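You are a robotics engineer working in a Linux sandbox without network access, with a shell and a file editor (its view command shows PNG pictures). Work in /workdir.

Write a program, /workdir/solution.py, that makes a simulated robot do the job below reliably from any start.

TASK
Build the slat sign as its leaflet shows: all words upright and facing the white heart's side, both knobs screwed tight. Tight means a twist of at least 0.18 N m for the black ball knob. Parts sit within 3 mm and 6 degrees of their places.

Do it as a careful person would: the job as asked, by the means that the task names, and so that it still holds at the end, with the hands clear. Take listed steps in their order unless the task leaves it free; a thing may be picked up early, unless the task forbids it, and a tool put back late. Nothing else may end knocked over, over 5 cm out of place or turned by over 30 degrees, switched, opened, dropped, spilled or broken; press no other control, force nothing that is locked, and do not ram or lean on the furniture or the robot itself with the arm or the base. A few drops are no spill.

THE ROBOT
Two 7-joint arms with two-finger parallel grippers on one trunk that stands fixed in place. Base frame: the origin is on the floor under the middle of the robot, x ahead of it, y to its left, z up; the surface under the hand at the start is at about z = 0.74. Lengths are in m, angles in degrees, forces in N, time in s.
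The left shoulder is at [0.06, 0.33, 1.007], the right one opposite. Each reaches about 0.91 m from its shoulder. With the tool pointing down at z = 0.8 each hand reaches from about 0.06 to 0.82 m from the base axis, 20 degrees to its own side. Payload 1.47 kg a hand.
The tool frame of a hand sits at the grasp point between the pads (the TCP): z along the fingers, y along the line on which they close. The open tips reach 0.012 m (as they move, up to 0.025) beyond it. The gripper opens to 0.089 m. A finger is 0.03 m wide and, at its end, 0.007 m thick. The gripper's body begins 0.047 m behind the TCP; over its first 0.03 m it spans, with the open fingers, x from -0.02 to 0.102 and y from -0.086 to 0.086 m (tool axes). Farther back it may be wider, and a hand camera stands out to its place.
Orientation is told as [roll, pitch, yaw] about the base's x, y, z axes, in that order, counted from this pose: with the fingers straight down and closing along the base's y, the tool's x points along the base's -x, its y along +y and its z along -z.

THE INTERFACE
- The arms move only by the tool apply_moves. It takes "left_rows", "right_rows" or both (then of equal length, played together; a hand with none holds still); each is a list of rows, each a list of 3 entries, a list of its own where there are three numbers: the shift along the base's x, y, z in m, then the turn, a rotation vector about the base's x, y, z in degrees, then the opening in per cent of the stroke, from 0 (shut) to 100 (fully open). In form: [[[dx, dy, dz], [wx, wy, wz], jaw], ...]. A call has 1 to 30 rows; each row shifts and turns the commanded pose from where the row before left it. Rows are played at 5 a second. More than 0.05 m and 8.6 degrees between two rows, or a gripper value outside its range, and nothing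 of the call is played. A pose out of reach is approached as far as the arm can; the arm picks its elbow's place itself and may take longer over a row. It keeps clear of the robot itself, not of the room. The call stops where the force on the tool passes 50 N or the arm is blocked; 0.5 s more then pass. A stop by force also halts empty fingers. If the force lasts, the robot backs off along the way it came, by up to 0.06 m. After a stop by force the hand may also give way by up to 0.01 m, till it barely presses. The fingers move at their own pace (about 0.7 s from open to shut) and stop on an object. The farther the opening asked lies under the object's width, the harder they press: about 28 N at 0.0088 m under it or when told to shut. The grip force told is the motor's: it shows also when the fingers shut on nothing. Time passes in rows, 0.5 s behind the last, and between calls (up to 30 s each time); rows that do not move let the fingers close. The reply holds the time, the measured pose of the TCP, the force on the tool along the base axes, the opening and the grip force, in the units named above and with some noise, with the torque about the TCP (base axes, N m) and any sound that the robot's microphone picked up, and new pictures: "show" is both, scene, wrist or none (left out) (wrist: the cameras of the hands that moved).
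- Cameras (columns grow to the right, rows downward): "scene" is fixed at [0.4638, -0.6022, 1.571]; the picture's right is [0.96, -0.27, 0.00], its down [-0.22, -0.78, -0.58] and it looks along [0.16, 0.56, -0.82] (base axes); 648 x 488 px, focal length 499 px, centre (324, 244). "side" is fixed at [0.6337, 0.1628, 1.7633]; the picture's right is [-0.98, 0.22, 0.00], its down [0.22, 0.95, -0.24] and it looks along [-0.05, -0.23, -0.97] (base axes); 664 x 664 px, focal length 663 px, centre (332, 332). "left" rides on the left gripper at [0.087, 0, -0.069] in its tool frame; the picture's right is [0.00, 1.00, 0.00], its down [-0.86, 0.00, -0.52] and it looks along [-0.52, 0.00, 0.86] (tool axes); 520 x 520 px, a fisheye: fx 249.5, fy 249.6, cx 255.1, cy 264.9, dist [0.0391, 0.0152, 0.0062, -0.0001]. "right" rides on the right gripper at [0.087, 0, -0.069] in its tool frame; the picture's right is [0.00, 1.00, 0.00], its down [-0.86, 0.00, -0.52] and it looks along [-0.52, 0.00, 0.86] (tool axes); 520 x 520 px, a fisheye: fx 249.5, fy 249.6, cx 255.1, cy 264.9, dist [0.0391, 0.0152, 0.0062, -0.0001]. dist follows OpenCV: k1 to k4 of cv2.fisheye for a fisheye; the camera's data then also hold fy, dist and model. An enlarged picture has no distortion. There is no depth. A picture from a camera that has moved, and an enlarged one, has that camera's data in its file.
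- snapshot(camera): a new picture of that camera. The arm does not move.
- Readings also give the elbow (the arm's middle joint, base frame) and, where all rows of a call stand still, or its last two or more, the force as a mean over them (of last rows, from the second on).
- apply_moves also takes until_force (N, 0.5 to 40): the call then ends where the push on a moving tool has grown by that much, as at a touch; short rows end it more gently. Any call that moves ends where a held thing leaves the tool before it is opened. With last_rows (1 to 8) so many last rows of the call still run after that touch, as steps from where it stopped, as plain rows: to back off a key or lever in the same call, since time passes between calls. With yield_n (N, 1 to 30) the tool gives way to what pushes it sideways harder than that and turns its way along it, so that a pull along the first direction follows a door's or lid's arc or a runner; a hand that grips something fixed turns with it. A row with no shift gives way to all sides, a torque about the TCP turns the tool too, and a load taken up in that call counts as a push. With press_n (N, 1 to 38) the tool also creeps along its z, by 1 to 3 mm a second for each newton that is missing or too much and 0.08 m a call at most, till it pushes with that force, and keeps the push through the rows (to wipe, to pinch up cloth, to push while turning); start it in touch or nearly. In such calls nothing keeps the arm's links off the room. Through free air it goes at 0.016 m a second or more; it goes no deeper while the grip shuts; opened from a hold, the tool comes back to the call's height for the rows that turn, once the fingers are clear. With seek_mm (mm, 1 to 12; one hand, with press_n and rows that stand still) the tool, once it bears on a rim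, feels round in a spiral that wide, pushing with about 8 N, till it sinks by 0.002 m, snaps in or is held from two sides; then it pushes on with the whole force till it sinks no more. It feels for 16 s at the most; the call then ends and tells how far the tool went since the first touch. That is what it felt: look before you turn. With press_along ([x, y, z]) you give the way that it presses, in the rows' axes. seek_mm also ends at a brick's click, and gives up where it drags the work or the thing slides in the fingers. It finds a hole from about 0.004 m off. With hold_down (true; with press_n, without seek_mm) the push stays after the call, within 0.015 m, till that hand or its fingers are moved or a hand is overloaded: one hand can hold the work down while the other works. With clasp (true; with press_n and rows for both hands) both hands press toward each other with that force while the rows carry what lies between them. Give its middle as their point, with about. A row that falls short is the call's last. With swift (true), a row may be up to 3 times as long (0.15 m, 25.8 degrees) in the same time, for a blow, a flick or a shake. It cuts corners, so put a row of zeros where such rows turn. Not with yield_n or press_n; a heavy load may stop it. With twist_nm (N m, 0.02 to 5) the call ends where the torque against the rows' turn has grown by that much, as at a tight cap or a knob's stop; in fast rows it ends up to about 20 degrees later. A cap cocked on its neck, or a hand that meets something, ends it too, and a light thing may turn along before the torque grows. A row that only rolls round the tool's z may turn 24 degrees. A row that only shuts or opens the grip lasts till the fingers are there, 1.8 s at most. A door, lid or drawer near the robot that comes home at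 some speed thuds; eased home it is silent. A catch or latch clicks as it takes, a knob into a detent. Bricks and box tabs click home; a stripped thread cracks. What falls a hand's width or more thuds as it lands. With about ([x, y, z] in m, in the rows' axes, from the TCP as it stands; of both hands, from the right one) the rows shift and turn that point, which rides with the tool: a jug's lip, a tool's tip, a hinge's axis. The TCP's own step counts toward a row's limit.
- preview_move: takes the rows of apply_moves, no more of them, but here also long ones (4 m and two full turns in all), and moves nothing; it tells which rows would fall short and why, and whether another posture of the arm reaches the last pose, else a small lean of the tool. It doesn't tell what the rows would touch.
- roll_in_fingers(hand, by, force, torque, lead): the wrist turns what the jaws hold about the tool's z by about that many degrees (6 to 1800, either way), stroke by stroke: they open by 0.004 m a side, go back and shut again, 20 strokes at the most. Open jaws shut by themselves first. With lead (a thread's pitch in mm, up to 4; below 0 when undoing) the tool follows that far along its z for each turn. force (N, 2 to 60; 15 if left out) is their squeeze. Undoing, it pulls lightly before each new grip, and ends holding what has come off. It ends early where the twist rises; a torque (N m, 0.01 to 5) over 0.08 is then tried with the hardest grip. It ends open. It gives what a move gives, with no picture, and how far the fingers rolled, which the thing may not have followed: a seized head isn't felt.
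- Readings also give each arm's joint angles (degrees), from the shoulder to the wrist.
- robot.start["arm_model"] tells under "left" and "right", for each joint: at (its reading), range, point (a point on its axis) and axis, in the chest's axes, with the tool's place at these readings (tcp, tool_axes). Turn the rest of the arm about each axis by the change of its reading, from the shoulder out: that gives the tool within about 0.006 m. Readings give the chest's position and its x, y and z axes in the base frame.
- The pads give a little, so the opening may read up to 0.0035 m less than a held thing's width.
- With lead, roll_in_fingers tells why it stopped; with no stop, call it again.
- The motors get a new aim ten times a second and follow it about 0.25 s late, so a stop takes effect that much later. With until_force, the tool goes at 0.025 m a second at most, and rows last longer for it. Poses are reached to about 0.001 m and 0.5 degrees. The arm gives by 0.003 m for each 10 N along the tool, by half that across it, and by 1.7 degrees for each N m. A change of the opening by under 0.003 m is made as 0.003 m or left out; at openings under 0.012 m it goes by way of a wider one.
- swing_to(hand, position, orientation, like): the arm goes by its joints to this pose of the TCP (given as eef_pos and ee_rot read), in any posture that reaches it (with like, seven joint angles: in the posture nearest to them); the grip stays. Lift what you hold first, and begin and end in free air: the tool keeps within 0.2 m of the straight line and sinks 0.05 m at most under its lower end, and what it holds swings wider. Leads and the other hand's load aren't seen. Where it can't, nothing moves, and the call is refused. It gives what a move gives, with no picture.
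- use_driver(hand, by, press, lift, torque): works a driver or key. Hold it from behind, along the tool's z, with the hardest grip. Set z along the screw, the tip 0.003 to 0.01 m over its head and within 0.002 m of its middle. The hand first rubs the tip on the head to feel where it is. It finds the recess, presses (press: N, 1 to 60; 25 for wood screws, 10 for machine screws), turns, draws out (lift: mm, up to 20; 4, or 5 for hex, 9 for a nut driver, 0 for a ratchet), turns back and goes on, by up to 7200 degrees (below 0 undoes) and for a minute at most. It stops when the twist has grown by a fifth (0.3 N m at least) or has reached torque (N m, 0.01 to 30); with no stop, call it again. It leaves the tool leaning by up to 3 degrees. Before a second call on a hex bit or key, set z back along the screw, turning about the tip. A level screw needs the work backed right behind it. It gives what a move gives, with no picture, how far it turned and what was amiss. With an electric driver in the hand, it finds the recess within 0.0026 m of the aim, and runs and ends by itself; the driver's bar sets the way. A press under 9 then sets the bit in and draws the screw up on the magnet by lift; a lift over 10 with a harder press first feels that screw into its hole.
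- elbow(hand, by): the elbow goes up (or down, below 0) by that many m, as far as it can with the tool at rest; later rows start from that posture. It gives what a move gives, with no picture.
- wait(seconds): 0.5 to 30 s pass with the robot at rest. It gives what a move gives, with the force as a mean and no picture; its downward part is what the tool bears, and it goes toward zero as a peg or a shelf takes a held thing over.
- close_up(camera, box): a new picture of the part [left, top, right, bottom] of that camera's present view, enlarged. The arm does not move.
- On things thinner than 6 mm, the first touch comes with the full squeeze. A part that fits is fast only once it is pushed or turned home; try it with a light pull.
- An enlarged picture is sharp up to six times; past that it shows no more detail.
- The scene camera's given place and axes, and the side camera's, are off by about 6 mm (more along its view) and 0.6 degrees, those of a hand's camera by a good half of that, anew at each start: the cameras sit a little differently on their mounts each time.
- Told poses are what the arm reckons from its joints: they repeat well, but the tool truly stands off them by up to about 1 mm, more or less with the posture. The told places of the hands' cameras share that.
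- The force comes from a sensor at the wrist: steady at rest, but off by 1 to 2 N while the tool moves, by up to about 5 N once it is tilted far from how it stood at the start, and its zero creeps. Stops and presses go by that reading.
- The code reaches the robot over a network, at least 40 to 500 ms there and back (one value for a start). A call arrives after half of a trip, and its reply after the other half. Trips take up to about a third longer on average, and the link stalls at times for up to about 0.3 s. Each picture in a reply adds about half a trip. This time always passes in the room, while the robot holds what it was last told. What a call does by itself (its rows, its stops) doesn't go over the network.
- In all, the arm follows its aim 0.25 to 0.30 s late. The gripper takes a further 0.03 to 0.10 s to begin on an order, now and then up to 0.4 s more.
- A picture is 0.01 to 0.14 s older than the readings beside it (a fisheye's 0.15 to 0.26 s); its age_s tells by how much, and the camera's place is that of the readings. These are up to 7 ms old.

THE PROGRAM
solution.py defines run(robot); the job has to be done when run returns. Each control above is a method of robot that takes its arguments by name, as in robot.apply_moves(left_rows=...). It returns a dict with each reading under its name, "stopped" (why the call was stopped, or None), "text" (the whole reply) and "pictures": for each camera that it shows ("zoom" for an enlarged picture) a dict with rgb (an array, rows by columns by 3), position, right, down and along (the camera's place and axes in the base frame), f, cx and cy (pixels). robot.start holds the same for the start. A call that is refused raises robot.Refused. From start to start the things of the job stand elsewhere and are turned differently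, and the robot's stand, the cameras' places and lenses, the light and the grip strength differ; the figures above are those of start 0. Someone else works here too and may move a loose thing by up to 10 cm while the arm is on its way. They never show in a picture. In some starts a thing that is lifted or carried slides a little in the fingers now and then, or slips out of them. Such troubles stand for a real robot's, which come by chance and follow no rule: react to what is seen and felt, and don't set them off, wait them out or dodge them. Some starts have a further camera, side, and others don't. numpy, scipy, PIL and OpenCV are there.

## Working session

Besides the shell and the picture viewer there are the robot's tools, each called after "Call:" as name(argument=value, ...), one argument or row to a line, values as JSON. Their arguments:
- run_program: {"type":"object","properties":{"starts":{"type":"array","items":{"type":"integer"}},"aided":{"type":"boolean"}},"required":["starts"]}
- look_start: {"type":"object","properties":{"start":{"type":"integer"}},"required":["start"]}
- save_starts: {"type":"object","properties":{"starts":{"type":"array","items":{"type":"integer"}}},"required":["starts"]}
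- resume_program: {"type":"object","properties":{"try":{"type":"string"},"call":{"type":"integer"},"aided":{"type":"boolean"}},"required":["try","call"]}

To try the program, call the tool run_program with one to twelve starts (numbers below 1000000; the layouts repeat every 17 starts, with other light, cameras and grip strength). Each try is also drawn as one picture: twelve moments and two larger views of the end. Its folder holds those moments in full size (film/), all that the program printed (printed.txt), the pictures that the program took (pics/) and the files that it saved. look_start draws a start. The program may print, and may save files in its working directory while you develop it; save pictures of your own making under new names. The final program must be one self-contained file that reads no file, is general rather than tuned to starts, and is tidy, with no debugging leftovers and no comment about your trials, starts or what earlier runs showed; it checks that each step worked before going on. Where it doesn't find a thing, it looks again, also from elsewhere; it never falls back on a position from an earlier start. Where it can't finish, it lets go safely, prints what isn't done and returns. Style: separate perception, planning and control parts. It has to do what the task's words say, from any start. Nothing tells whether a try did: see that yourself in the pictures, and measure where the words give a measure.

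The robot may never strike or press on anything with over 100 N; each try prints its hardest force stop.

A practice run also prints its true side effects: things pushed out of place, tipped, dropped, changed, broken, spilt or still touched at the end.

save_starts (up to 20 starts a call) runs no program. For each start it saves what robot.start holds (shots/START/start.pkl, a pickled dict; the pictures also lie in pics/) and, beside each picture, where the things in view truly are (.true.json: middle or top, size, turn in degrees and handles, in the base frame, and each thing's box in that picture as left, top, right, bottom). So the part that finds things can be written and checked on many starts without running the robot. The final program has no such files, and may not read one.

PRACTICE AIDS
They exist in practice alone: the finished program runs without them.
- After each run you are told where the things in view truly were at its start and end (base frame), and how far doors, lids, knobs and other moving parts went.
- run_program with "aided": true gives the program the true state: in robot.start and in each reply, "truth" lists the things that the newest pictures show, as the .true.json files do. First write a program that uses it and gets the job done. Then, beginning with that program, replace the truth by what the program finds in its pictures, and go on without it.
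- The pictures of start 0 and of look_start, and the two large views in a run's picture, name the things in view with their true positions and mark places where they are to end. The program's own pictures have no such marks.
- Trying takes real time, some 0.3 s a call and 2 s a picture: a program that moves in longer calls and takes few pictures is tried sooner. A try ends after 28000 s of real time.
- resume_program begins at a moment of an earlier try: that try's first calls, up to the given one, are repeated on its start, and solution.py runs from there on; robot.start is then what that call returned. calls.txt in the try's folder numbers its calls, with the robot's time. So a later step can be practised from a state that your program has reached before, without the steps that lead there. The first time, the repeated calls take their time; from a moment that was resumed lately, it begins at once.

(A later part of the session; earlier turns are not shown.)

View /workdir/v/a.png

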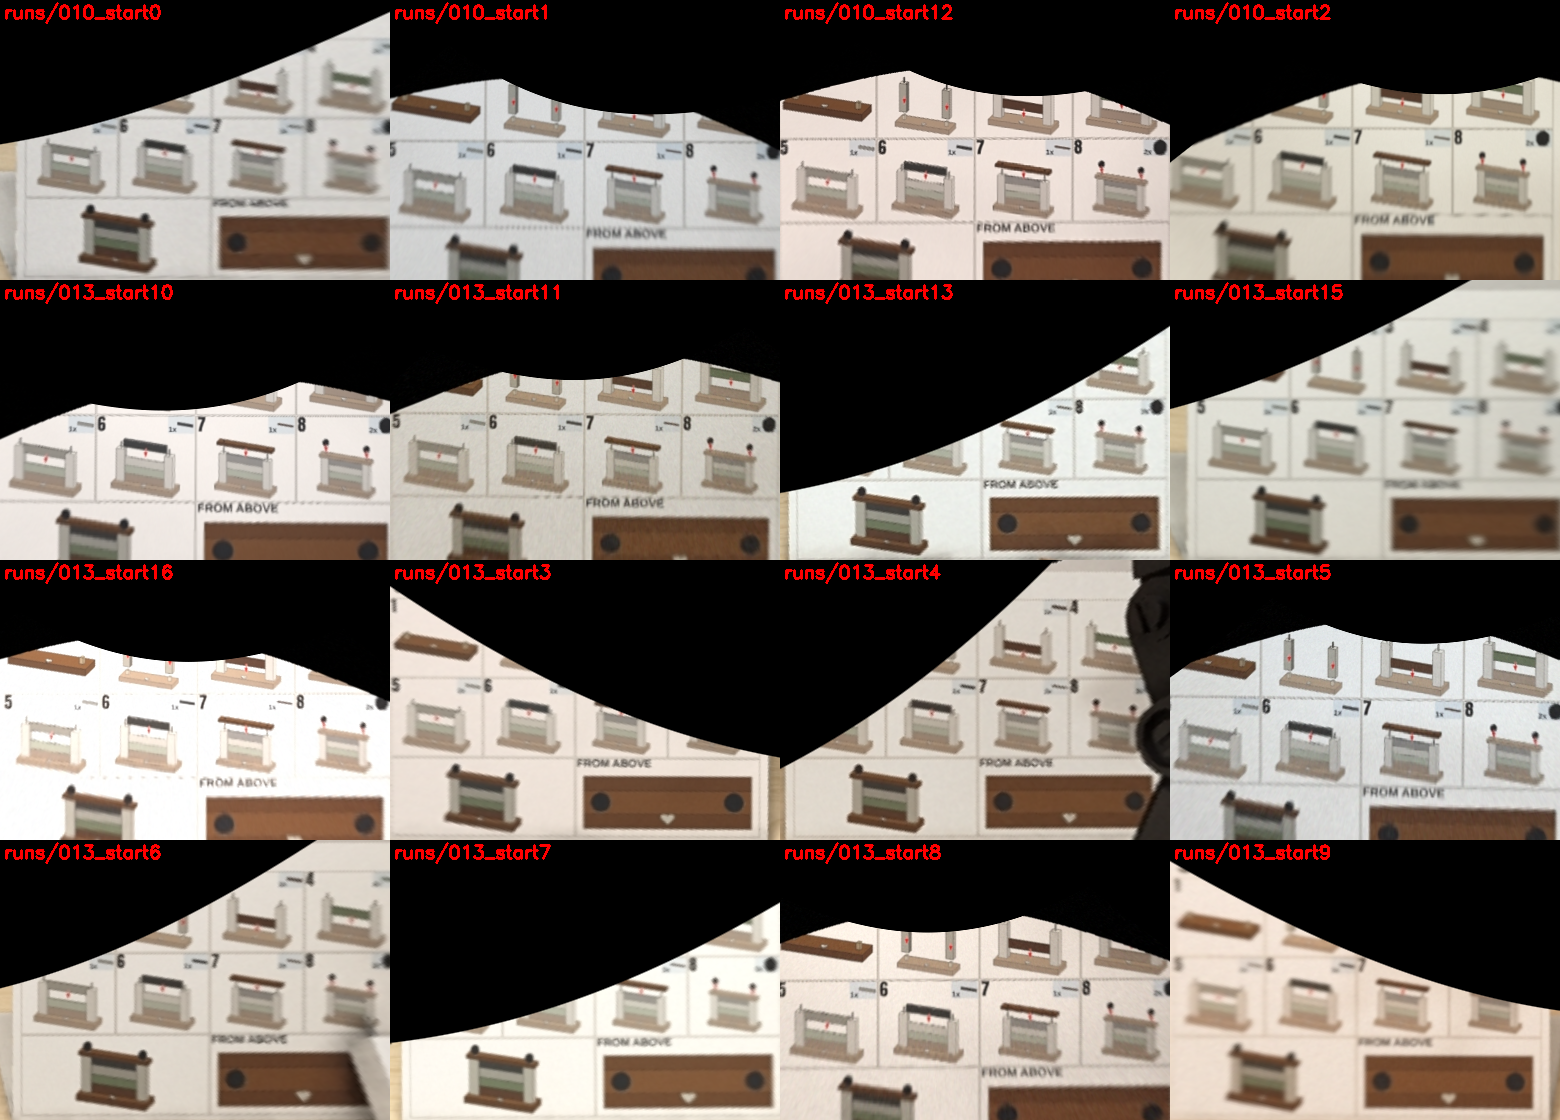

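```bash
cd /workdir && ls && cat mk.sh && wc -l src/*.py
```

```text
__pycache__
c.sh
cal.pkl
cal1.py
chk.py
dev.py
e1.py
ed.py
f.sh
found.pkl
found0.pkl
found1.pkl
g.py
match.pkl
mk.sh
mont.py
o0.txt
o1.txt
pics
runs
s.py
s.sh
shots
solution.py
src
src_v1
src_v2
start0
t1.py
t10.py
t11.py
t12.py
t13.py
t14.py
t15.py
t16.py
t17.py
t18.py
t19.py
t2.py
t20.py
t21.py
t22.py
t23.py
t24.py
t25.py
t26.py
t27.py
t28.py
t3.py
t4.py
t5.py
t6.py
t7.py
t8.py
t9.py
trace.py
v
vf.py
vh.py
words.pkl
x1.py
x2.py
x3.py
x4.py
x5.py
x6.py
x7.py
x8.py
xlib.py
#!/bin/bash
cd /workdir; cat src/*.py trace.py $1 > solution.py; python3 -m py_compile solution.py
   100 src/a_geometry.py
   212 src/b_shapes.py
   209 src/c_camera.py
   134 src/d_fit.py
   166 src/e_find.py
   160 src/e_orient.py
   118 src/f_scene.py
    66 src/g_arm.py
    98 src/h_grasp.py
   253 src/i_plan.py
   129 src/j_rig.py
   172 src/k_skills.py
   207 src/l_job.py
  2024 total
```

```bash
cd /workdir && cat src/l_job.py
```

```text
# ======================================================================================
# Control: building the sign
# ======================================================================================

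TRIES = 6  # for each part
SNUG = 0.15  # N m: the twist at which a knob has run down onto the rail
TIGHTENING = (0.25,) * 8 + (0.21,) * 6  # N m, stroke by stroke; a weak grip slips before the higher twist
# Where a part is tried around its aim: shifts along and across the sign, and of its ends against each other.
TAPS = 0.0011 * np.array([(0, 0, 0), (0, 1, 0), (0, -1, 0), (1, 0, 0), (-1, 0, 0), (0, 0, 1), (0, 0, -1),
                          (1, 1, 1), (-1, -1, 1), (1, -1, -1), (-1, 1, -1)])


class Builder(Hands):
    def __init__(self, robot):
        super().__init__(robot)
        self.tight = set()

    def measure_sign(self, hand, swerve=0):
        """Measures the sign from its back and its front, with an empty hand. Gives the views."""
        front = heading(-self.scene.foot.pose[:3, 1]) + swerve
        views = self.look_at(hand, self.scene.sign_corners(), (front + 180, front))
        self.scene.refit_sign(views)
        return views

    def bring_over(self, entry):
        """Takes the load over its entry pose. It stops beside the sign to look at both."""
        load, scene = self.load, self.scene
        above = shifted(entry, EZ * 0.025)
        top = self.planner.way_up(load.hand, above @ inverse(load.pose), load)[-1]
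        across = scene.foot.pose[:3, 1]
        across = across * np.sign(across @ (self.rig.arms[load.hand].shoulder - top[:3, 3]))
        aside = self.planner.within_reach(load.hand, shifted(top, across * 0.08))
        self.go(load.hand, top if aside is None else aside)
        view = self.rig.close_up(load.hand, scene.sign_corners(), 0.008)
        view.cover(apply(view.tool @ load.pose, load.part.shape.surface))
        if not scene.sign_shows(view):
            raise Setback("the sign isn't where it was")
        self.measure_load()
        self.go(load.hand, above @ inverse(load.pose))
        self.measure_load(margin=0.12)

    def tap(self, place, depth):
        """Lowers the load lightly through a pose, by that depth at most. Gives how far it sank below it."""
        load, rig = self.load, self.rig
        start = shifted(place, EZ * 0.005)
        rig.settle(load.hand, start @ inverse(load.pose), start[:3, 3])
        force = 8 if load.part.shape is POST else 3.5
        rig.feel(load.hand, shifted(rig.aim[load.hand], -EZ * (0.005 + depth)), force, step=0.001)
        self.check_grip()
        print("   tap sunk", mm(place[2, 3] - (rig.tool(load.hand) @ load.pose)[2, 3]))  #DEV
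        return place[2, 3] - (rig.tool(load.hand) @ load.pose)[2, 3]

    def lift_off(self, sunk):
        self.rig.move(self.load.hand, shifted(self.rig.aim[self.load.hand], EZ * (max(sunk, 0) + 0.005)), rest=1)

    def tap_in(self, entry, seat, spread):
        """Taps the load down at and around its entry pose. Gives whether it found its way in."""
        load, shape = self.load, self.load.part.shape
        self.bring_over(entry)
        load.seat = seat
        caught, axes = 0.011, self.scene.foot.pose[:3, :3]
        if shape is KNOB:  # it sinks so little that the stud's height is felt first, beside the hole
            rim = self.tap(shifted(entry, self.rig.tool(load.hand)[:3, 1] * 0.005), 0.006)
            self.lift_off(rim)
            caught = rim + 0.0023
        for along, across, skew in TAPS * spread:
            twist = EZ * np.degrees(2 * skew / shape.size[0])
            sunk = self.tap(shifted(turned(entry, twist, entry[:3, 3]), axes @ (along, across, 0)), caught + 0.004)
            if sunk > caught:
                return True
            self.lift_off(sunk)
        return False

    def lower_home(self):
        """Slides the load down to its seat, or as far as the hand fits between the posts."""
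        load, rig = self.load, self.rig
        tool = rig.aim[load.hand]
        depth = (tool @ load.pose)[2, 3] - (self.scene.foot.pose @ load.seat)[2, 3] + 0.004
        goal = shifted(tool, -EZ * self.planner.deepest(load, tool, depth))
        for force in (6, 12):
            if rig.feel(load.hand, goal, force, step=0.003) < 0.006:
                break

    def screw_tight(self):
        """Runs the held knob down its stud, then tightens it until five short strokes have met the full twist."""
        load, rig = self.load, self.rig
        axis = (rig.tool(load.hand) @ load.pose)[:2, 3]
        lowest = (self.scene.foot.pose @ load.seat @ FITTING_GRASPS[KNOB][0].tool)[2, 3]

        def turn(angle, squeeze, torque):
            met = rig.roll(load.hand, angle, squeeze, torque)
            now = rig.tool(load.hand)
            rig.move(load.hand, pose(np.r_[axis, max(now[2, 3], lowest)], axes_zx(-EZ, now[:3, 0])), rest=2)
            return met

        if any(turn(angle, 20, SNUG) and angle > 40 for angle in (40, 720, 720, 720, 720)):
            if 5 in itertools.accumulate(int(turn(30, 60, torque)) for torque in TIGHTENING):
                self.tight.add(load.part)

    def drive_home(self):
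        if self.load.part.shape is KNOB:
            self.screw_tight()
        else:
            self.lower_home()
        self.let_go()

    def fit_in(self, transfer):
        self.measure_sign(transfer.hand)
        entry = entry_pose(transfer.part, transfer.seat, self.scene)
        self.pick(transfer)
        if not any(self.tap_in(entry, transfer.seat, spread) for spread in (1, 2)):
            raise Setback(f"the {transfer.part.name} doesn't go in")
        self.drive_home()

    def fetch(self, part):
        """Takes a loose part to its seat, setting it down on the way as often as that needs."""
        for _ in range(6):
            sure = self.inspect(part)
            transfer = self.planner.next_transfer(part, 0 if sure else 1)
            if transfer is None:
                raise Setback(f"no hand can take the {part.name}")
            if transfer.seat is not None:
                self.fit_in(transfer)
                return
            print("   via", transfer.part.name, transfer.hand, transfer.place[2, :3].round(1), transfer.place[:2, 3].round(2))  #DEV
            self.pick(transfer)
            self.set_down(transfer.place)
        raise Setback(f"the {part.name} doesn't stay upright")

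    def height_over_seat(self, part):
        """Looks how far over its seat a part is stuck; if it isn't there at all, it counts as loose again."""
        for swerve in (0, 30):
            views = self.measure_sign(self.nearest_hand(self.scene.foot.middle), swerve)
            fit = self.scene.fit_over_seat(part, views)
            if fit.quality > FOUND:
                print("   seated", part.name, mm(fit.pose[2, 3] - (self.scene.foot.pose @ part.seat)[2, 3]), round(pose_gap(fit.pose, self.scene.foot.pose @ part.seat)[1], 1), part.shape is SLAT and round(word_match(part.colour, fit.pose, views, self.scene.solids(part)), 2))  #DEV
                part.pose = fit.pose
                if part.shape is SLAT and self.scene.is_reversed(part, views):
                    break
                return fit.pose[2, 3] - (self.scene.foot.pose @ part.seat)[2, 3]
        part.seat = None
        raise Setback(f"the {part.name} isn't in the sign as it should be")

    def build_in(self, part):
        if part.seat is None:
            self.fetch(part)
        for _ in range(3):
            if self.height_over_seat(part) < 0.003 and (part.shape is not KNOB or part in self.tight):
                return
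            self.tight.discard(part)
            for _, hand, grasp in self.planner.picks(part, part.pose, FITTING_GRASPS[part.shape])[:1]:
                self.take_hold(part, hand, grasp)
                self.load.seat = part.seat
                self.drive_home()
        raise Setback(f"the {part.name} doesn't go all the way down")

    def place_foot(self, foot):
        """Moves the foot if the hands can't work well where it lies."""
        self.inspect(foot)
        transfer = self.planner.better_site() if self.planner.site_strain(foot.pose) else None
        if transfer:
            self.pick(transfer)
            self.set_down(transfer.place)
            self.inspect(foot)

    def persist(self, step, part):
        """Does a step. After a setback it frees the hands, looks over the table again and starts the step anew."""
        for attempt in range(TRIES):
            try:
                if attempt or not self.surveys:
                    self.free_hands()
                    self.survey()
                print("==", part.name, "t", self.rig.readings["time"], "real", round(time.time() - TR["t0"]))  #DEV
                step(part)
                return True
            except Setback as setback:
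                print(f"Setback: {setback}.")
        return False

    def build(self):
        """Builds the sign in the leaflet's order. Gives the parts that aren't in place."""
        scene = self.scene
        order = [scene.foot, *scene.posts, *scene.slats, scene.rail, *scene.knobs]
        while order and self.persist(self.place_foot if order[0] is scene.foot else self.build_in, order[0]):
            order.pop(0)
        return order

    def withdraw(self):
        for _ in range(2):
            try:
                self.free_hands()
                for hand in HANDS:
                    self.park(hand)
                return
            except Setback as setback:
                print(f"Setback: {setback}.")


def run(robot):
    sys.stdout = open("out.txt", "w", buffering=1)  #DEV
    builder = Builder(robot)
    missing = builder.build()
    builder.withdraw()
    if missing:
        print("The sign isn't finished. Not in place: " + ", ".join(part.name for part in missing) + ".")
    else:
        print("The sign is built and both knobs are tight.")
```

```bash
cd /workdir && cat src/a_geometry.py src/b_shapes.py src/c_camera.py
```

```text
"""Builds the slat sign: two posts on the foot, four slats, the top rail, two knobs.

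The file has five parts: geometry, the parts' shapes, perception, planning and control.
Lengths are in m and angles in degrees; a pose is a 4 x 4 matrix in the base frame.
"""
import functools
import itertools
from dataclasses import dataclass, field, replace

import cv2
import numpy as np
from scipy import ndimage
from scipy.optimize import least_squares
from scipy.spatial.transform import Rotation


class Setback(Exception):
    """A step didn't work out; the text says what is amiss."""


# ======================================================================================
# Geometry
# ======================================================================================

EX, EY, EZ = np.eye(3)
TOOL_DOWN = np.diag([-1.0, 1.0, -1.0])
HANDS = ("left", "right")
SIDE = {"left": 1.0, "right": -1.0}
OTHER = {"left": "right", "right": "left"}


def unit(v):
    v = np.asarray(v, float)
    return v / (np.linalg.norm(v, axis=-1, keepdims=True) + 1e-12)


def rot(vector):
    """Rotation matrix of a rotation vector."""
    return cv2.Rodrigues(np.radians(np.asarray(vector, float)))[0]


def rotvec(matrix):
    return Rotation.from_matrix(matrix[:3, :3]).as_rotvec(degrees=True)


def pose(position=(0, 0, 0), rotation=None):
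    result = np.eye(4)
    result[:3, 3] = position
    if rotation is not None:
        result[:3, :3] = rotation
    return result


HALF_TURN = pose(rotation=np.diag([-1.0, -1.0, 1.0]))


def inverse(p):
    return pose(-p[:3, :3].T @ p[:3, 3], p[:3, :3].T)


def apply(p, points):
    return np.asarray(points, float) @ p[:3, :3].T + p[:3, 3]


def shifted(p, shift):
    return pose(p[:3, 3] + shift, p[:3, :3])


def turned(p, vector, about):
    """The pose p, turned by a rotation vector about a point."""
    r = rot(vector)
    return pose(about + r @ (p[:3, 3] - about), r @ p[:3, :3])


def axes_zx(z, x):
    """Axes with this z and an x as near to the given one as can be."""
    z = unit(z)
    x = unit(x - z * (z @ x))
    return np.stack([x, np.cross(z, x), z], axis=1)


def angle_between(a, b):
    return float(np.degrees(np.arccos(np.clip(unit(a) @ unit(b), -1, 1))))


def heading(v):
    return float(np.degrees(np.arctan2(v[1], v[0])))


def pose_gap(a, b):
    """Distance and angle between two poses."""
    cosine = (np.trace(a[:3, :3].T @ b[:3, :3]) - 1) / 2
    return np.linalg.norm(a[:3, 3] - b[:3, 3]), np.degrees(np.arccos(np.clip(cosine, -1, 1)))


def pointing_down(yaw, lean=0.0):
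    """Tool axes with the fingers down; a lean above 0 raises the camera's side."""
    return rot(EZ * yaw) @ TOOL_DOWN @ rot(EY * lean)


# ======================================================================================
# Shapes of the parts and of the hand
# ======================================================================================

BOARD_THICKNESS = 0.009
TENON_X = 0.095  # from the foot's middle; the studs and the rail's holes are as far apart
FOOT_HEIGHT = 0.022
TENON_HEIGHT = 0.022
POST_HEIGHT = 0.13
POST_TOP = FOOT_HEIGHT + POST_HEIGHT
STUD_HEIGHT = 0.024
SLAT_HEIGHT = 0.032
RAIL_HEIGHT = 0.014
KNOB_WAIST = 0.0143  # the height of a knob's middle over its base


@dataclass(eq=False)
class Shape:
    """A part in its own frame.

    Each row of edges is a spot on an edge: its place, the normals of the two faces that
    meet there, the radius by which it is rounded, whether it shows as a crease when both
    faces are seen, and whether it is on the part's outside. A round part has no edges.
    """
    kind: str
    boxes: list
    edges: np.ndarray = None
    surface: np.ndarray = None  # points all over it

    def __post_init__(self):
        self.middle, self.size = np.mean(self.boxes[0], axis=0), np.ptp(self.boxes[0], axis=0)
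        self.corners = np.concatenate([box_corners(box) for box in self.boxes])
        if self.surface is None:
            self.surface = np.concatenate([box_surface(*box, 0.012) for box in self.boxes])


@dataclass(eq=False)
class Part:
    name: str
    shape: Shape
    colour: str
    pose: np.ndarray = None  # None while it isn't known
    seat: np.ndarray = None  # its place in the foot's frame, once it is built in

    @property
    def middle(self):
        return apply(self.pose, self.shape.middle)

    @property
    def solids(self):
        return [(self.pose, box) for box in self.shape.boxes]


def edge_spots(start, end, normal_a, normal_b, radius=0.0, crease=True, outer=True):
    count = int(np.clip(np.linalg.norm(np.subtract(end, start)) / 0.00237, 3, 24))
    share = 0.06 + 0.88 * (np.arange(count)[:, None] + 0.5) / count
    rest = np.r_[unit(normal_a), unit(normal_b), radius, crease, outer]
    return np.c_[(1 - share) * start + share * end, np.tile(rest, (count, 1))]


def prism_edges(outline, bottom, top, radius=0.0, outer=True):
    """Edges of an upright prism with a counter-clockwise outline."""
    points = np.c_[outline, np.zeros(len(outline))]
    normals = unit(np.cross(np.roll(points, -1, axis=0) - points, EZ))
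    rows = []
    for k, (a, b) in enumerate(zip(points, np.roll(points, -1, axis=0))):
        rows.append(edge_spots(a + EZ * top, b + EZ * top, normals[k], EZ, radius, outer=outer))
        rows.append(edge_spots(a + EZ * bottom, b + EZ * bottom, normals[k], -EZ, radius, outer=outer))
        if np.cross(normals[k - 1], normals[k])[2] > 0:
            rows.append(edge_spots(a + EZ * bottom, a + EZ * top, normals[k - 1], normals[k], radius, outer=outer))
    return np.concatenate(rows)


def box_edges(box, radius=0.0, outer=True):
    (x0, y0, z0), (x1, y1, z1) = np.add(box, [[radius], [-radius]])
    return prism_edges([(x0, y0), (x1, y0), (x1, y1), (x0, y1)], z0, z1, radius, outer)


def hole_edges(middle, radius, facing):
    spokes = [rot(EZ * angle) @ EX for angle in range(0, 360, 15)]
    return np.array([np.r_[middle + spoke * radius, facing, -spoke, 0, True, False] for spoke in spokes])


def lathe_edges(profile, outer=True):
    """Edges of a convex turned body with a flat base; they show only as its outline."""
    points = np.array([(r, 0, z) for r, z in profile])
    normals = [-EZ] + [unit(np.cross(EY, b - a)) for a, b in zip(points, points[1:])] + [EZ]
    rims = np.array([np.r_[p, a, b, 0, False, outer] for p, a, b in zip(points, normals, normals[1:]) if p[0] > 0.001])
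    flanks = np.concatenate([edge_spots(a, b, rot(EZ * -5) @ n, rot(EZ * 5) @ n, 0, False, outer)
                             for a, b, n in zip(points, points[1:], normals[1:])])
    rows = np.r_[rims, flanks]
    return np.concatenate([np.c_[(rows[:, :9].reshape(-1, 3) @ rot(EZ * angle).T).reshape(-1, 9), rows[:, 9:]]
                           for angle in range(0, 360, 10)])


def centred_box(size, middle=(0, 0, 0)):
    return np.array([np.subtract(middle, np.divide(size, 2)), np.add(middle, np.divide(size, 2))])


def box_corners(box):
    return np.array(list(itertools.product(*np.transpose(box))))


def box_surface(low, high, step):
    """Points that cover the faces of a box."""
    ticks = [np.linspace(a, b, int(np.ceil((b - a) / step)) + 1) for a, b in zip(low, high)]
    points = np.stack(np.meshgrid(*ticks, indexing="ij"), axis=-1).reshape(-1, 3)
    return points[np.any(np.isclose(points, low) | np.isclose(points, high), axis=1)]


def box_distance(points, place, box):
    """How far the points are outside a placed box; below 0 inside it."""
    excess = np.abs((points - apply(place, np.mean(box, axis=0))) @ place[:3, :3]) - np.ptp(box, axis=0) / 2
    return np.linalg.norm(np.maximum(excess, 0), axis=-1) + np.minimum(excess.max(axis=-1), 0)


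def foot_shape():
    """The origin is under the middle; the heart is on the side of -y."""
    body = centred_box((0.24, 0.076, FOOT_HEIGHT), EZ * FOOT_HEIGHT / 2)
    tenons = [centred_box((0.012, 0.012, 0.02), (s * TENON_X, 0, FOOT_HEIGHT + 0.01)) for s in (-1, 1)]
    edges = [box_edges(body, 0.0017)] + [box_edges(tenon, outer=False) for tenon in tenons]
    return Shape("foot", [body] + tenons, np.concatenate(edges))


def post_shape():
    """The origin is under the middle; the groove faces +x."""
    half = [(0.009, 0.005), (0.016, 0.005), (0.016, 0.013), (-0.016, 0.013)]
    outline = [(x, -y) for x, y in half[::-1]] + half
    top = POST_HEIGHT + STUD_HEIGHT
    stud = lathe_edges(((0.003, POST_HEIGHT), (0.003, top - 0.001), (0.0022, top)), outer=False)
    boxes = [centred_box((0.032, 0.026, POST_HEIGHT), EZ * POST_HEIGHT / 2),
             centred_box((0.0042, 0.0042, STUD_HEIGHT), EZ * (top - STUD_HEIGHT / 2))]
    return Shape("post", boxes, np.r_[prism_edges(outline, 0, POST_HEIGHT), stud])


def slat_shape():
    """The word is on the side of -y and upright when z is up."""
    body = centred_box((0.171, 0.009, SLAT_HEIGHT))
    return Shape("slat", [body], box_edges(body, 0.0008))


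def rail_shape():
    body = centred_box((0.24, 0.034, RAIL_HEIGHT))
    holes = [hole_edges(EX * s * TENON_X + up * RAIL_HEIGHT / 2, 0.0035, up) for s in (-1, 1) for up in (EZ, -EZ)]
    return Shape("rail", [body], np.concatenate([box_edges(body)] + holes))


def knob_shape():
    """The hole faces -z."""
    heights, radii = (-KNOB_WAIST, -0.0123, -0.0054, 0.0058, KNOB_WAIST), (0.00995, 0.00995, 0.01385, 0.0137, 0.0063)
    z = np.interp(np.linspace(0, 4, 25), range(5), heights)
    profile = np.c_[np.interp(z, heights, radii), 0 * z, z]
    surface = np.concatenate([profile @ rot(EZ * angle) for angle in range(0, 360, 5)])
    return Shape("knob", [centred_box((0.027, 0.027, 2 * KNOB_WAIST))], surface=surface)


def board_shape():
    """The origin is in the middle of the top; the pegs of the slat rack are on the side of +y."""
    body = centred_box((0.34, 0.68, BOARD_THICKNESS), -EZ * BOARD_THICKNESS / 2)
    pegs = [centred_box((0.008, 0.012, 0.012), (-0.105 + 0.06 * slot + aside, y, 0.006))
            for slot in range(4) for aside in (-0.0095, 0.0095) for y in (0.185, 0.305)]
    return Shape("board", [body] + pegs, box_edges(body))


def leaflet_shape():
    """The origin is in the middle of the lower edge; the print faces -x."""
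    sheet = centred_box((0.002, 0.42, 0.3), (0.001, 0, 0.151))
    return Shape("leaflet", [sheet], box_edges(sheet))


FOOT, POST, SLAT, RAIL, KNOB = foot_shape(), post_shape(), slat_shape(), rail_shape(), knob_shape()
BOARD, LEAFLET = board_shape(), leaflet_shape()
LEAFLET_LEAN = 30.0
EASEL = np.array([(0, -0.21, -0.1), (0.15, 0.21, 0.305)])  # the leaflet with the space behind it
BENCH = np.array([(-0.22, -0.7, -0.1), (0.7, 0.7, -BOARD_THICKNESS)])  # in the board's frame


def tip_reach(opening):
    """How far the fingertips reach beyond the TCP at an opening."""
    return float(np.interp(opening, [0.0, 0.028, 0.053, 0.07, 0.089], [0.0248, 0.0238, 0.0207, 0.0173, 0.012]))


def finger_boxes(opening):
    half, tip = opening / 2, tip_reach(opening)
    knuckle = np.interp(opening, [0.0, 0.028, 0.089], [0.055, 0.068, 0.087])
    boxes = [((-0.015, half, tip - 0.015), (0.015, half + 0.009, tip)),
             ((-0.015, half, tip - 0.04), (0.015, half + 0.013, tip - 0.015)),
             ((-0.015, half, tip - 0.06), (0.015, half + 0.028, tip - 0.036)),
             ((-0.013, 0.012, -0.09), (0.013, knuckle, tip - 0.05))]
    return [np.sort(np.multiply(box, (1, side, 1)), axis=0) for box in boxes for side in (-1, 1)]


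STROKE = 0.089
ARM_RADIUS = 0.065
PALM = np.array([(-0.028, -0.054, -0.12), (0.028, 0.054, -0.047)])
HAND_BOXES = np.array([PALM,
                       [(-0.045, -0.054, -0.25), (0.045, 0.054, -0.12)],  # wrist
                       [(-0.058, -0.03, -0.122), (-0.028, 0.03, -0.081)],  # the gripper's drive
                       [(0.028, -0.012, -0.13), (0.09, 0.012, -0.085)],  # the camera's strut
                       [(0.074, -0.024, -0.105), (0.108, 0.024, -0.067)]])  # camera


@dataclass
class Load:
    """A part in a hand."""
    hand: str
    part: Part
    pose: np.ndarray  # in the tool's frame
    width: float
    seat: np.ndarray = None  # the seat that it is being lowered into


# ======================================================================================
# Perception: cameras and their calibration
# ======================================================================================

NOMINAL_TABLE_Z = 0.74
AREA = np.array([[0.12, -0.72], [0.9, 0.62]])  # the patch of the table that is searched
CAMERA_MOUNT = pose((0.0868, 0, -0.0692), [[0, -0.85583, -0.51726], [1, 0, 0], [0, -0.51726, 0.85583]])
BOARD_RGB = np.array([108.0, 126.0, 155.0])  # pictures are balanced so that the board has this colour


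@dataclass
class Calibration:
    mount: np.ndarray = field(default_factory=CAMERA_MOUNT.copy)  # the camera's told pose on the tool
    shift: np.ndarray = field(default_factory=lambda: np.zeros(3))  # of its told places from the tool's
    offset: np.ndarray = field(default_factory=pose)  # of its true pose from the told one
    gains: np.ndarray = field(default_factory=lambda: np.ones(3))  # that balance its colours


def ramp(x, zero, one):
    return np.clip((x - zero) / (one - zero), 0, 1)


class View:
    """A picture from a hand's camera, with that camera's pose and lens."""

    def __init__(self, picture, opening, calibration, arm_points=()):
        self.rgb = np.ascontiguousarray(picture["rgb"], dtype=np.uint8)
        axes = np.stack([picture["right"], picture["down"], picture["along"]], axis=1)
        self.told = pose(picture["position"], Rotation.from_matrix(axes).as_matrix())
        self.opening, self.arm_points = opening, arm_points
        self.focal = np.array([picture["f"], picture.get("fy", picture["f"])], float)
        self.centre = np.array([picture["cx"], picture["cy"]], float) - 0.5
        self.bend = np.array(picture["dist"], float) if picture.get("model") == "fisheye" else None
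        self.calibrate(calibration)

    def calibrate(self, calibration):
        told = shifted(self.told, -calibration.shift)
        self.pose, self.tool = told @ calibration.offset, told @ inverse(calibration.mount)
        self.gains = calibration.gains
        self._colours = None
        self.clear = np.ones(self.rgb.shape[:2], np.uint8)  # 0 where the scene doesn't show
        if self.bend is not None:
            rows, columns = np.indices(self.clear.shape)
            self.clear[np.hypot(columns - self.centre[0], rows - self.centre[1]) > 1.14 * self.focal[0]] = 0
        hand = [apply(self.tool, box_surface(low - 0.0005, high + 0.0005, 0.01))
                for low, high in finger_boxes(self.opening) + [PALM]]
        ball = ARM_RADIUS * unit(box_surface(-np.ones(3), np.ones(3), 0.7))
        for points in hand + [point + ball for point in self.arm_points]:
            self.cover(points)

    def cover(self, points):
        """Marks what the hull of these points hides."""
        local = apply(inverse(self.pose), points)
        pixels = np.clip(self.pixels_of(local[local[:, 2] > 0.01]), -30000, 30000)
        if len(pixels):
            cv2.fillConvexPoly(self.clear, cv2.convexHull(pixels.astype(np.int32)), 0)

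    def colour(self, name):
        """A map, 0 to 255, of how well each pixel fits a colour."""
        if self._colours is None:
            smooth = cv2.GaussianBlur(self.rgb.astype(np.float32), (0, 0), 1.0 if self.bend is None else 0.5)
            red, green, blue = cv2.split(smooth * self.gains.astype(np.float32) + 4)
            u, v = np.log(red / green), np.log(blue / green)
            glare = ramp(smooth.min(axis=2), 240, 250)
            maps = {"brown": ramp(u, 0.15, 0.23) * ramp(v, 0.05, -0.05) * ramp(green, 165, 140),
                    "green": ramp(u, -0.01, -0.07) * ramp(v, -0.02, -0.09) * (1 - glare),
                    "white": np.maximum(glare, ramp(np.hypot(u - 0.01, v), 0.13, 0.07) * ramp(green, 60, 85)),
                    "black": ramp(blue, 90, 72) * ramp(abs(v - u - 0.1), 0.3, 0.19) * ramp(np.maximum(u, v), -0.1, -0.04),
                    "blue": ramp(v - u, 0.16, 0.26) * ramp(blue, 60, 85)}
            self._colours = {key: (share * 255).astype(np.uint8) for key, share in maps.items()}
        return self._colours[name]

    @property
    def position(self):
        return self.pose[:3, 3]

    def _bent(self, angle):
        return angle * np.polyval(np.r_[self.bend[::-1], 1.0], angle ** 2)

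    def pixels_of(self, local):
        """Pixels of points that are given in the camera's own axes."""
        if self.bend is None:
            return local[..., :2] / np.maximum(local[..., 2:], 1e-4) * self.focal + self.centre
        radius = np.linalg.norm(local[..., :2], axis=-1, keepdims=True) + 1e-9
        return local[..., :2] / radius * self._bent(np.arctan2(radius, local[..., 2:])) * self.focal + self.centre

    def project(self, points):
        return self.pixels_of((points - self.position) @ self.pose[:3, :3])

    def rays(self, pixels):
        """Unit directions of pixels, in the camera's own axes."""
        flat = (pixels - self.centre) / self.focal
        if self.bend is None:
            return unit(np.concatenate([flat, np.ones_like(flat[..., :1])], axis=-1))
        radius = np.linalg.norm(flat, axis=-1, keepdims=True) + 1e-9
        table = np.linspace(0, 1.5, 1500)
        angle = np.interp(radius, self._bent(table), table)
        return np.concatenate([flat / radius * np.sin(angle), np.cos(angle)], axis=-1)

    def sample(self, image, points):
        """Values of an image of this view's size where the points show."""
        return read_pixels(image, self.project(points))

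    def sees(self, points):
        return self.sample(self.clear, points) > 0


def read_pixels(image, pixels):
    """Bilinear values at an array of pixels; 0 outside the image."""
    flat = np.clip(pixels.reshape(-1, 2), -9, 9999).astype(np.float32)
    count = len(flat)
    flat = np.concatenate([flat, np.zeros((512 - count % 512, 2), np.float32)]).reshape(-1, 512, 2)
    values = cv2.remap(image, flat, None, cv2.INTER_LINEAR)
    return values.reshape((-1,) + image.shape[2:])[:count].reshape(pixels.shape[:-1] + image.shape[2:])


def level_grid(z, step):
    """Points of a level plane; the first index runs along x, the second along y."""
    x, y = np.meshgrid(*(np.arange(low, high, step) for low, high in AREA.T), indexing="ij")
    return np.stack([x, y, np.full_like(x, z)], axis=-1)


def matched_rays(views, board_z):
    """Follows spots on the board from view to view. Gives view numbers (n, 2) and rays (n, 2, 3)."""
    step = 0.0012
    grid = level_grid(board_z, step)
    prints, masks = [], []
    for view in views:
        pixels = view.project(grid)
        steep = np.linalg.norm((grid - view.position)[..., :2], axis=-1) < 1.3 * (view.position[2] - board_z)
        blue = (read_pixels(view.colour("blue") * view.clear, pixels) > 100) & steep
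        mask = ndimage.binary_erosion(ndimage.binary_closing(blue, iterations=2), iterations=3).astype(np.float32)
        grey = np.log(read_pixels(view.rgb.astype(np.float32).mean(axis=2), pixels) + 4) * mask
        fine, coarse = (cv2.GaussianBlur(grey, (0, 0), s) / (cv2.GaussianBlur(mask, (0, 0), s) + 1e-6) for s in (1, 4))
        prints.append((128 + 127 * np.tanh(20 * (fine - coarse)) * mask).astype(np.uint8))
        masks.append((cv2.blur(mask, (21, 21)) > 0.9).astype(np.uint8))
    numbers, rays = [], []
    for i, j in itertools.combinations(range(len(views)), 2):
        spots = cv2.goodFeaturesToTrack(prints[i], 80, 0.01, 12, mask=masks[i] & masks[j], blockSize=9)
        if spots is None:
            continue
        found, good, _ = cv2.calcOpticalFlowPyrLK(prints[i], prints[j], spots, None, winSize=(25, 25), maxLevel=2)
        cells = np.concatenate([spots, found], axis=1)[good[:, 0] > 0]
        places = grid[0, 0] + step * (cells[..., 1:] * EX + cells[..., :1] * EY)
        numbers += [(i, j)] * len(places)
        rays.append(np.stack([apply(inverse(views[k].pose), places[:, n]) for n, k in enumerate((i, j))], axis=1))
    if len(numbers) < 50:
        raise Setback("the project board isn't in sight")
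    return np.array(numbers), np.concatenate(rays)


def find_fingers(views):
    """Where the point between the open fingers is in the camera's axes, from close-ups of them."""
    rows = []
    for side in (-1, 1):
        inner, outer = (side * (views[0].opening / 2 + depth) for depth in (0.0003, 0.0073))
        rows += [edge_spots([-0.0145, inner, -0.022], [-0.0145, inner, 0.008], -EX, -side * EY),
                 edge_spots([-0.011, inner, 0.0115], [0.011, inner, 0.0115], EZ, -side * EY),
                 edge_spots([0.015, outer, -0.006], [0.015, outer, 0.009], EX, side * EY)]
    fingers = Shape("fingers", [centred_box((0.005, views[0].opening - 0.02, 0.005))], np.concatenate(rows))
    for view in views:
        view.clear[:] = 1
    found = fit_edges(fingers, "black", views[0].tool, views, SHIFT, reach=0.008).pose
    return apply(inverse(views[0].pose), found[:3, 3])


def told_mount(views, tools):
    """The camera's told pose on the tool, and by how much its told places stand off the tool's."""
    slopes = np.concatenate([np.c_[tool[:3, :3], EX, EY] for tool in tools])
    gaps = np.concatenate([view.told[:3, 3] - tool[:3, 3] for view, tool in zip(views, tools)])
    answer = np.linalg.lstsq(slopes, gaps, rcond=None)[0]
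    turn = Rotation.from_matrix([tool[:3, :3].T @ view.told[:3, :3] for view, tool in zip(views, tools)]).mean()
    return pose(answer[:3], turn.as_matrix()), np.r_[answer[3:], 0]


def calibrate(views, tools, finger_views):
    """Calibrates a hand's camera from its views of the board and of its own fingers.

    Gives the calibration and the board's height.
    """
    pixels = np.concatenate([view.rgb[view.clear > 0][::7] for view in views]).astype(float)
    gains = BOARD_RGB / np.median(pixels[(pixels[:, 2] > 1.18 * pixels[:, 0]) & (pixels[:, 2] > 100)], axis=0)
    mount, shift = told_mount(views, tools)
    fingers = find_fingers(finger_views)

    def offset(p):
        """The unknowns: three turns in 0.1 degrees, then two shifts of the fingers and the board's height in mm."""
        turn = rot(p[:3] / 10)
        return pose(apply(inverse(mount), (p[3] / 1000, p[4] / 1000, 0)) - turn @ fingers, turn)

    def gaps_on_board(p, numbers, rays):
        poses = (np.array([view.told for view in views]) @ offset(p))[numbers]
        origins, lines = poses[..., :3, 3], np.einsum("nkij,nkj->nki", poses[..., :3, :3], rays)
        hits = origins + lines * ((p[5] / 1000 - origins[..., 2]) / lines[..., 2])[..., None]
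        return np.r_[(hits[:, 0, :2] - hits[:, 1, :2]).ravel() * 1000, p[:5] * 0.2]

    unknowns = np.r_[np.zeros(5), 1000 * (NOMINAL_TABLE_Z + BOARD_THICKNESS)]
    for view in views:
        view.calibrate(Calibration(mount, shift, offset(unknowns), gains))
    matches = matched_rays(views, unknowns[5] / 1000)
    for spread in (2.0, 0.4):
        unknowns = least_squares(gaps_on_board, unknowns, args=matches, loss="cauchy", f_scale=spread).x
    print("calibration", np.round(unknowns, 1), len(matches[0]), np.median(np.abs(gaps_on_board(unknowns, *matches))).round(2))  #DEV
    calibration = Calibration(mount, shift, offset(unknowns), gains)
    for view in views:
        view.calibrate(calibration)
    return calibration, unknowns[5] / 1000
```

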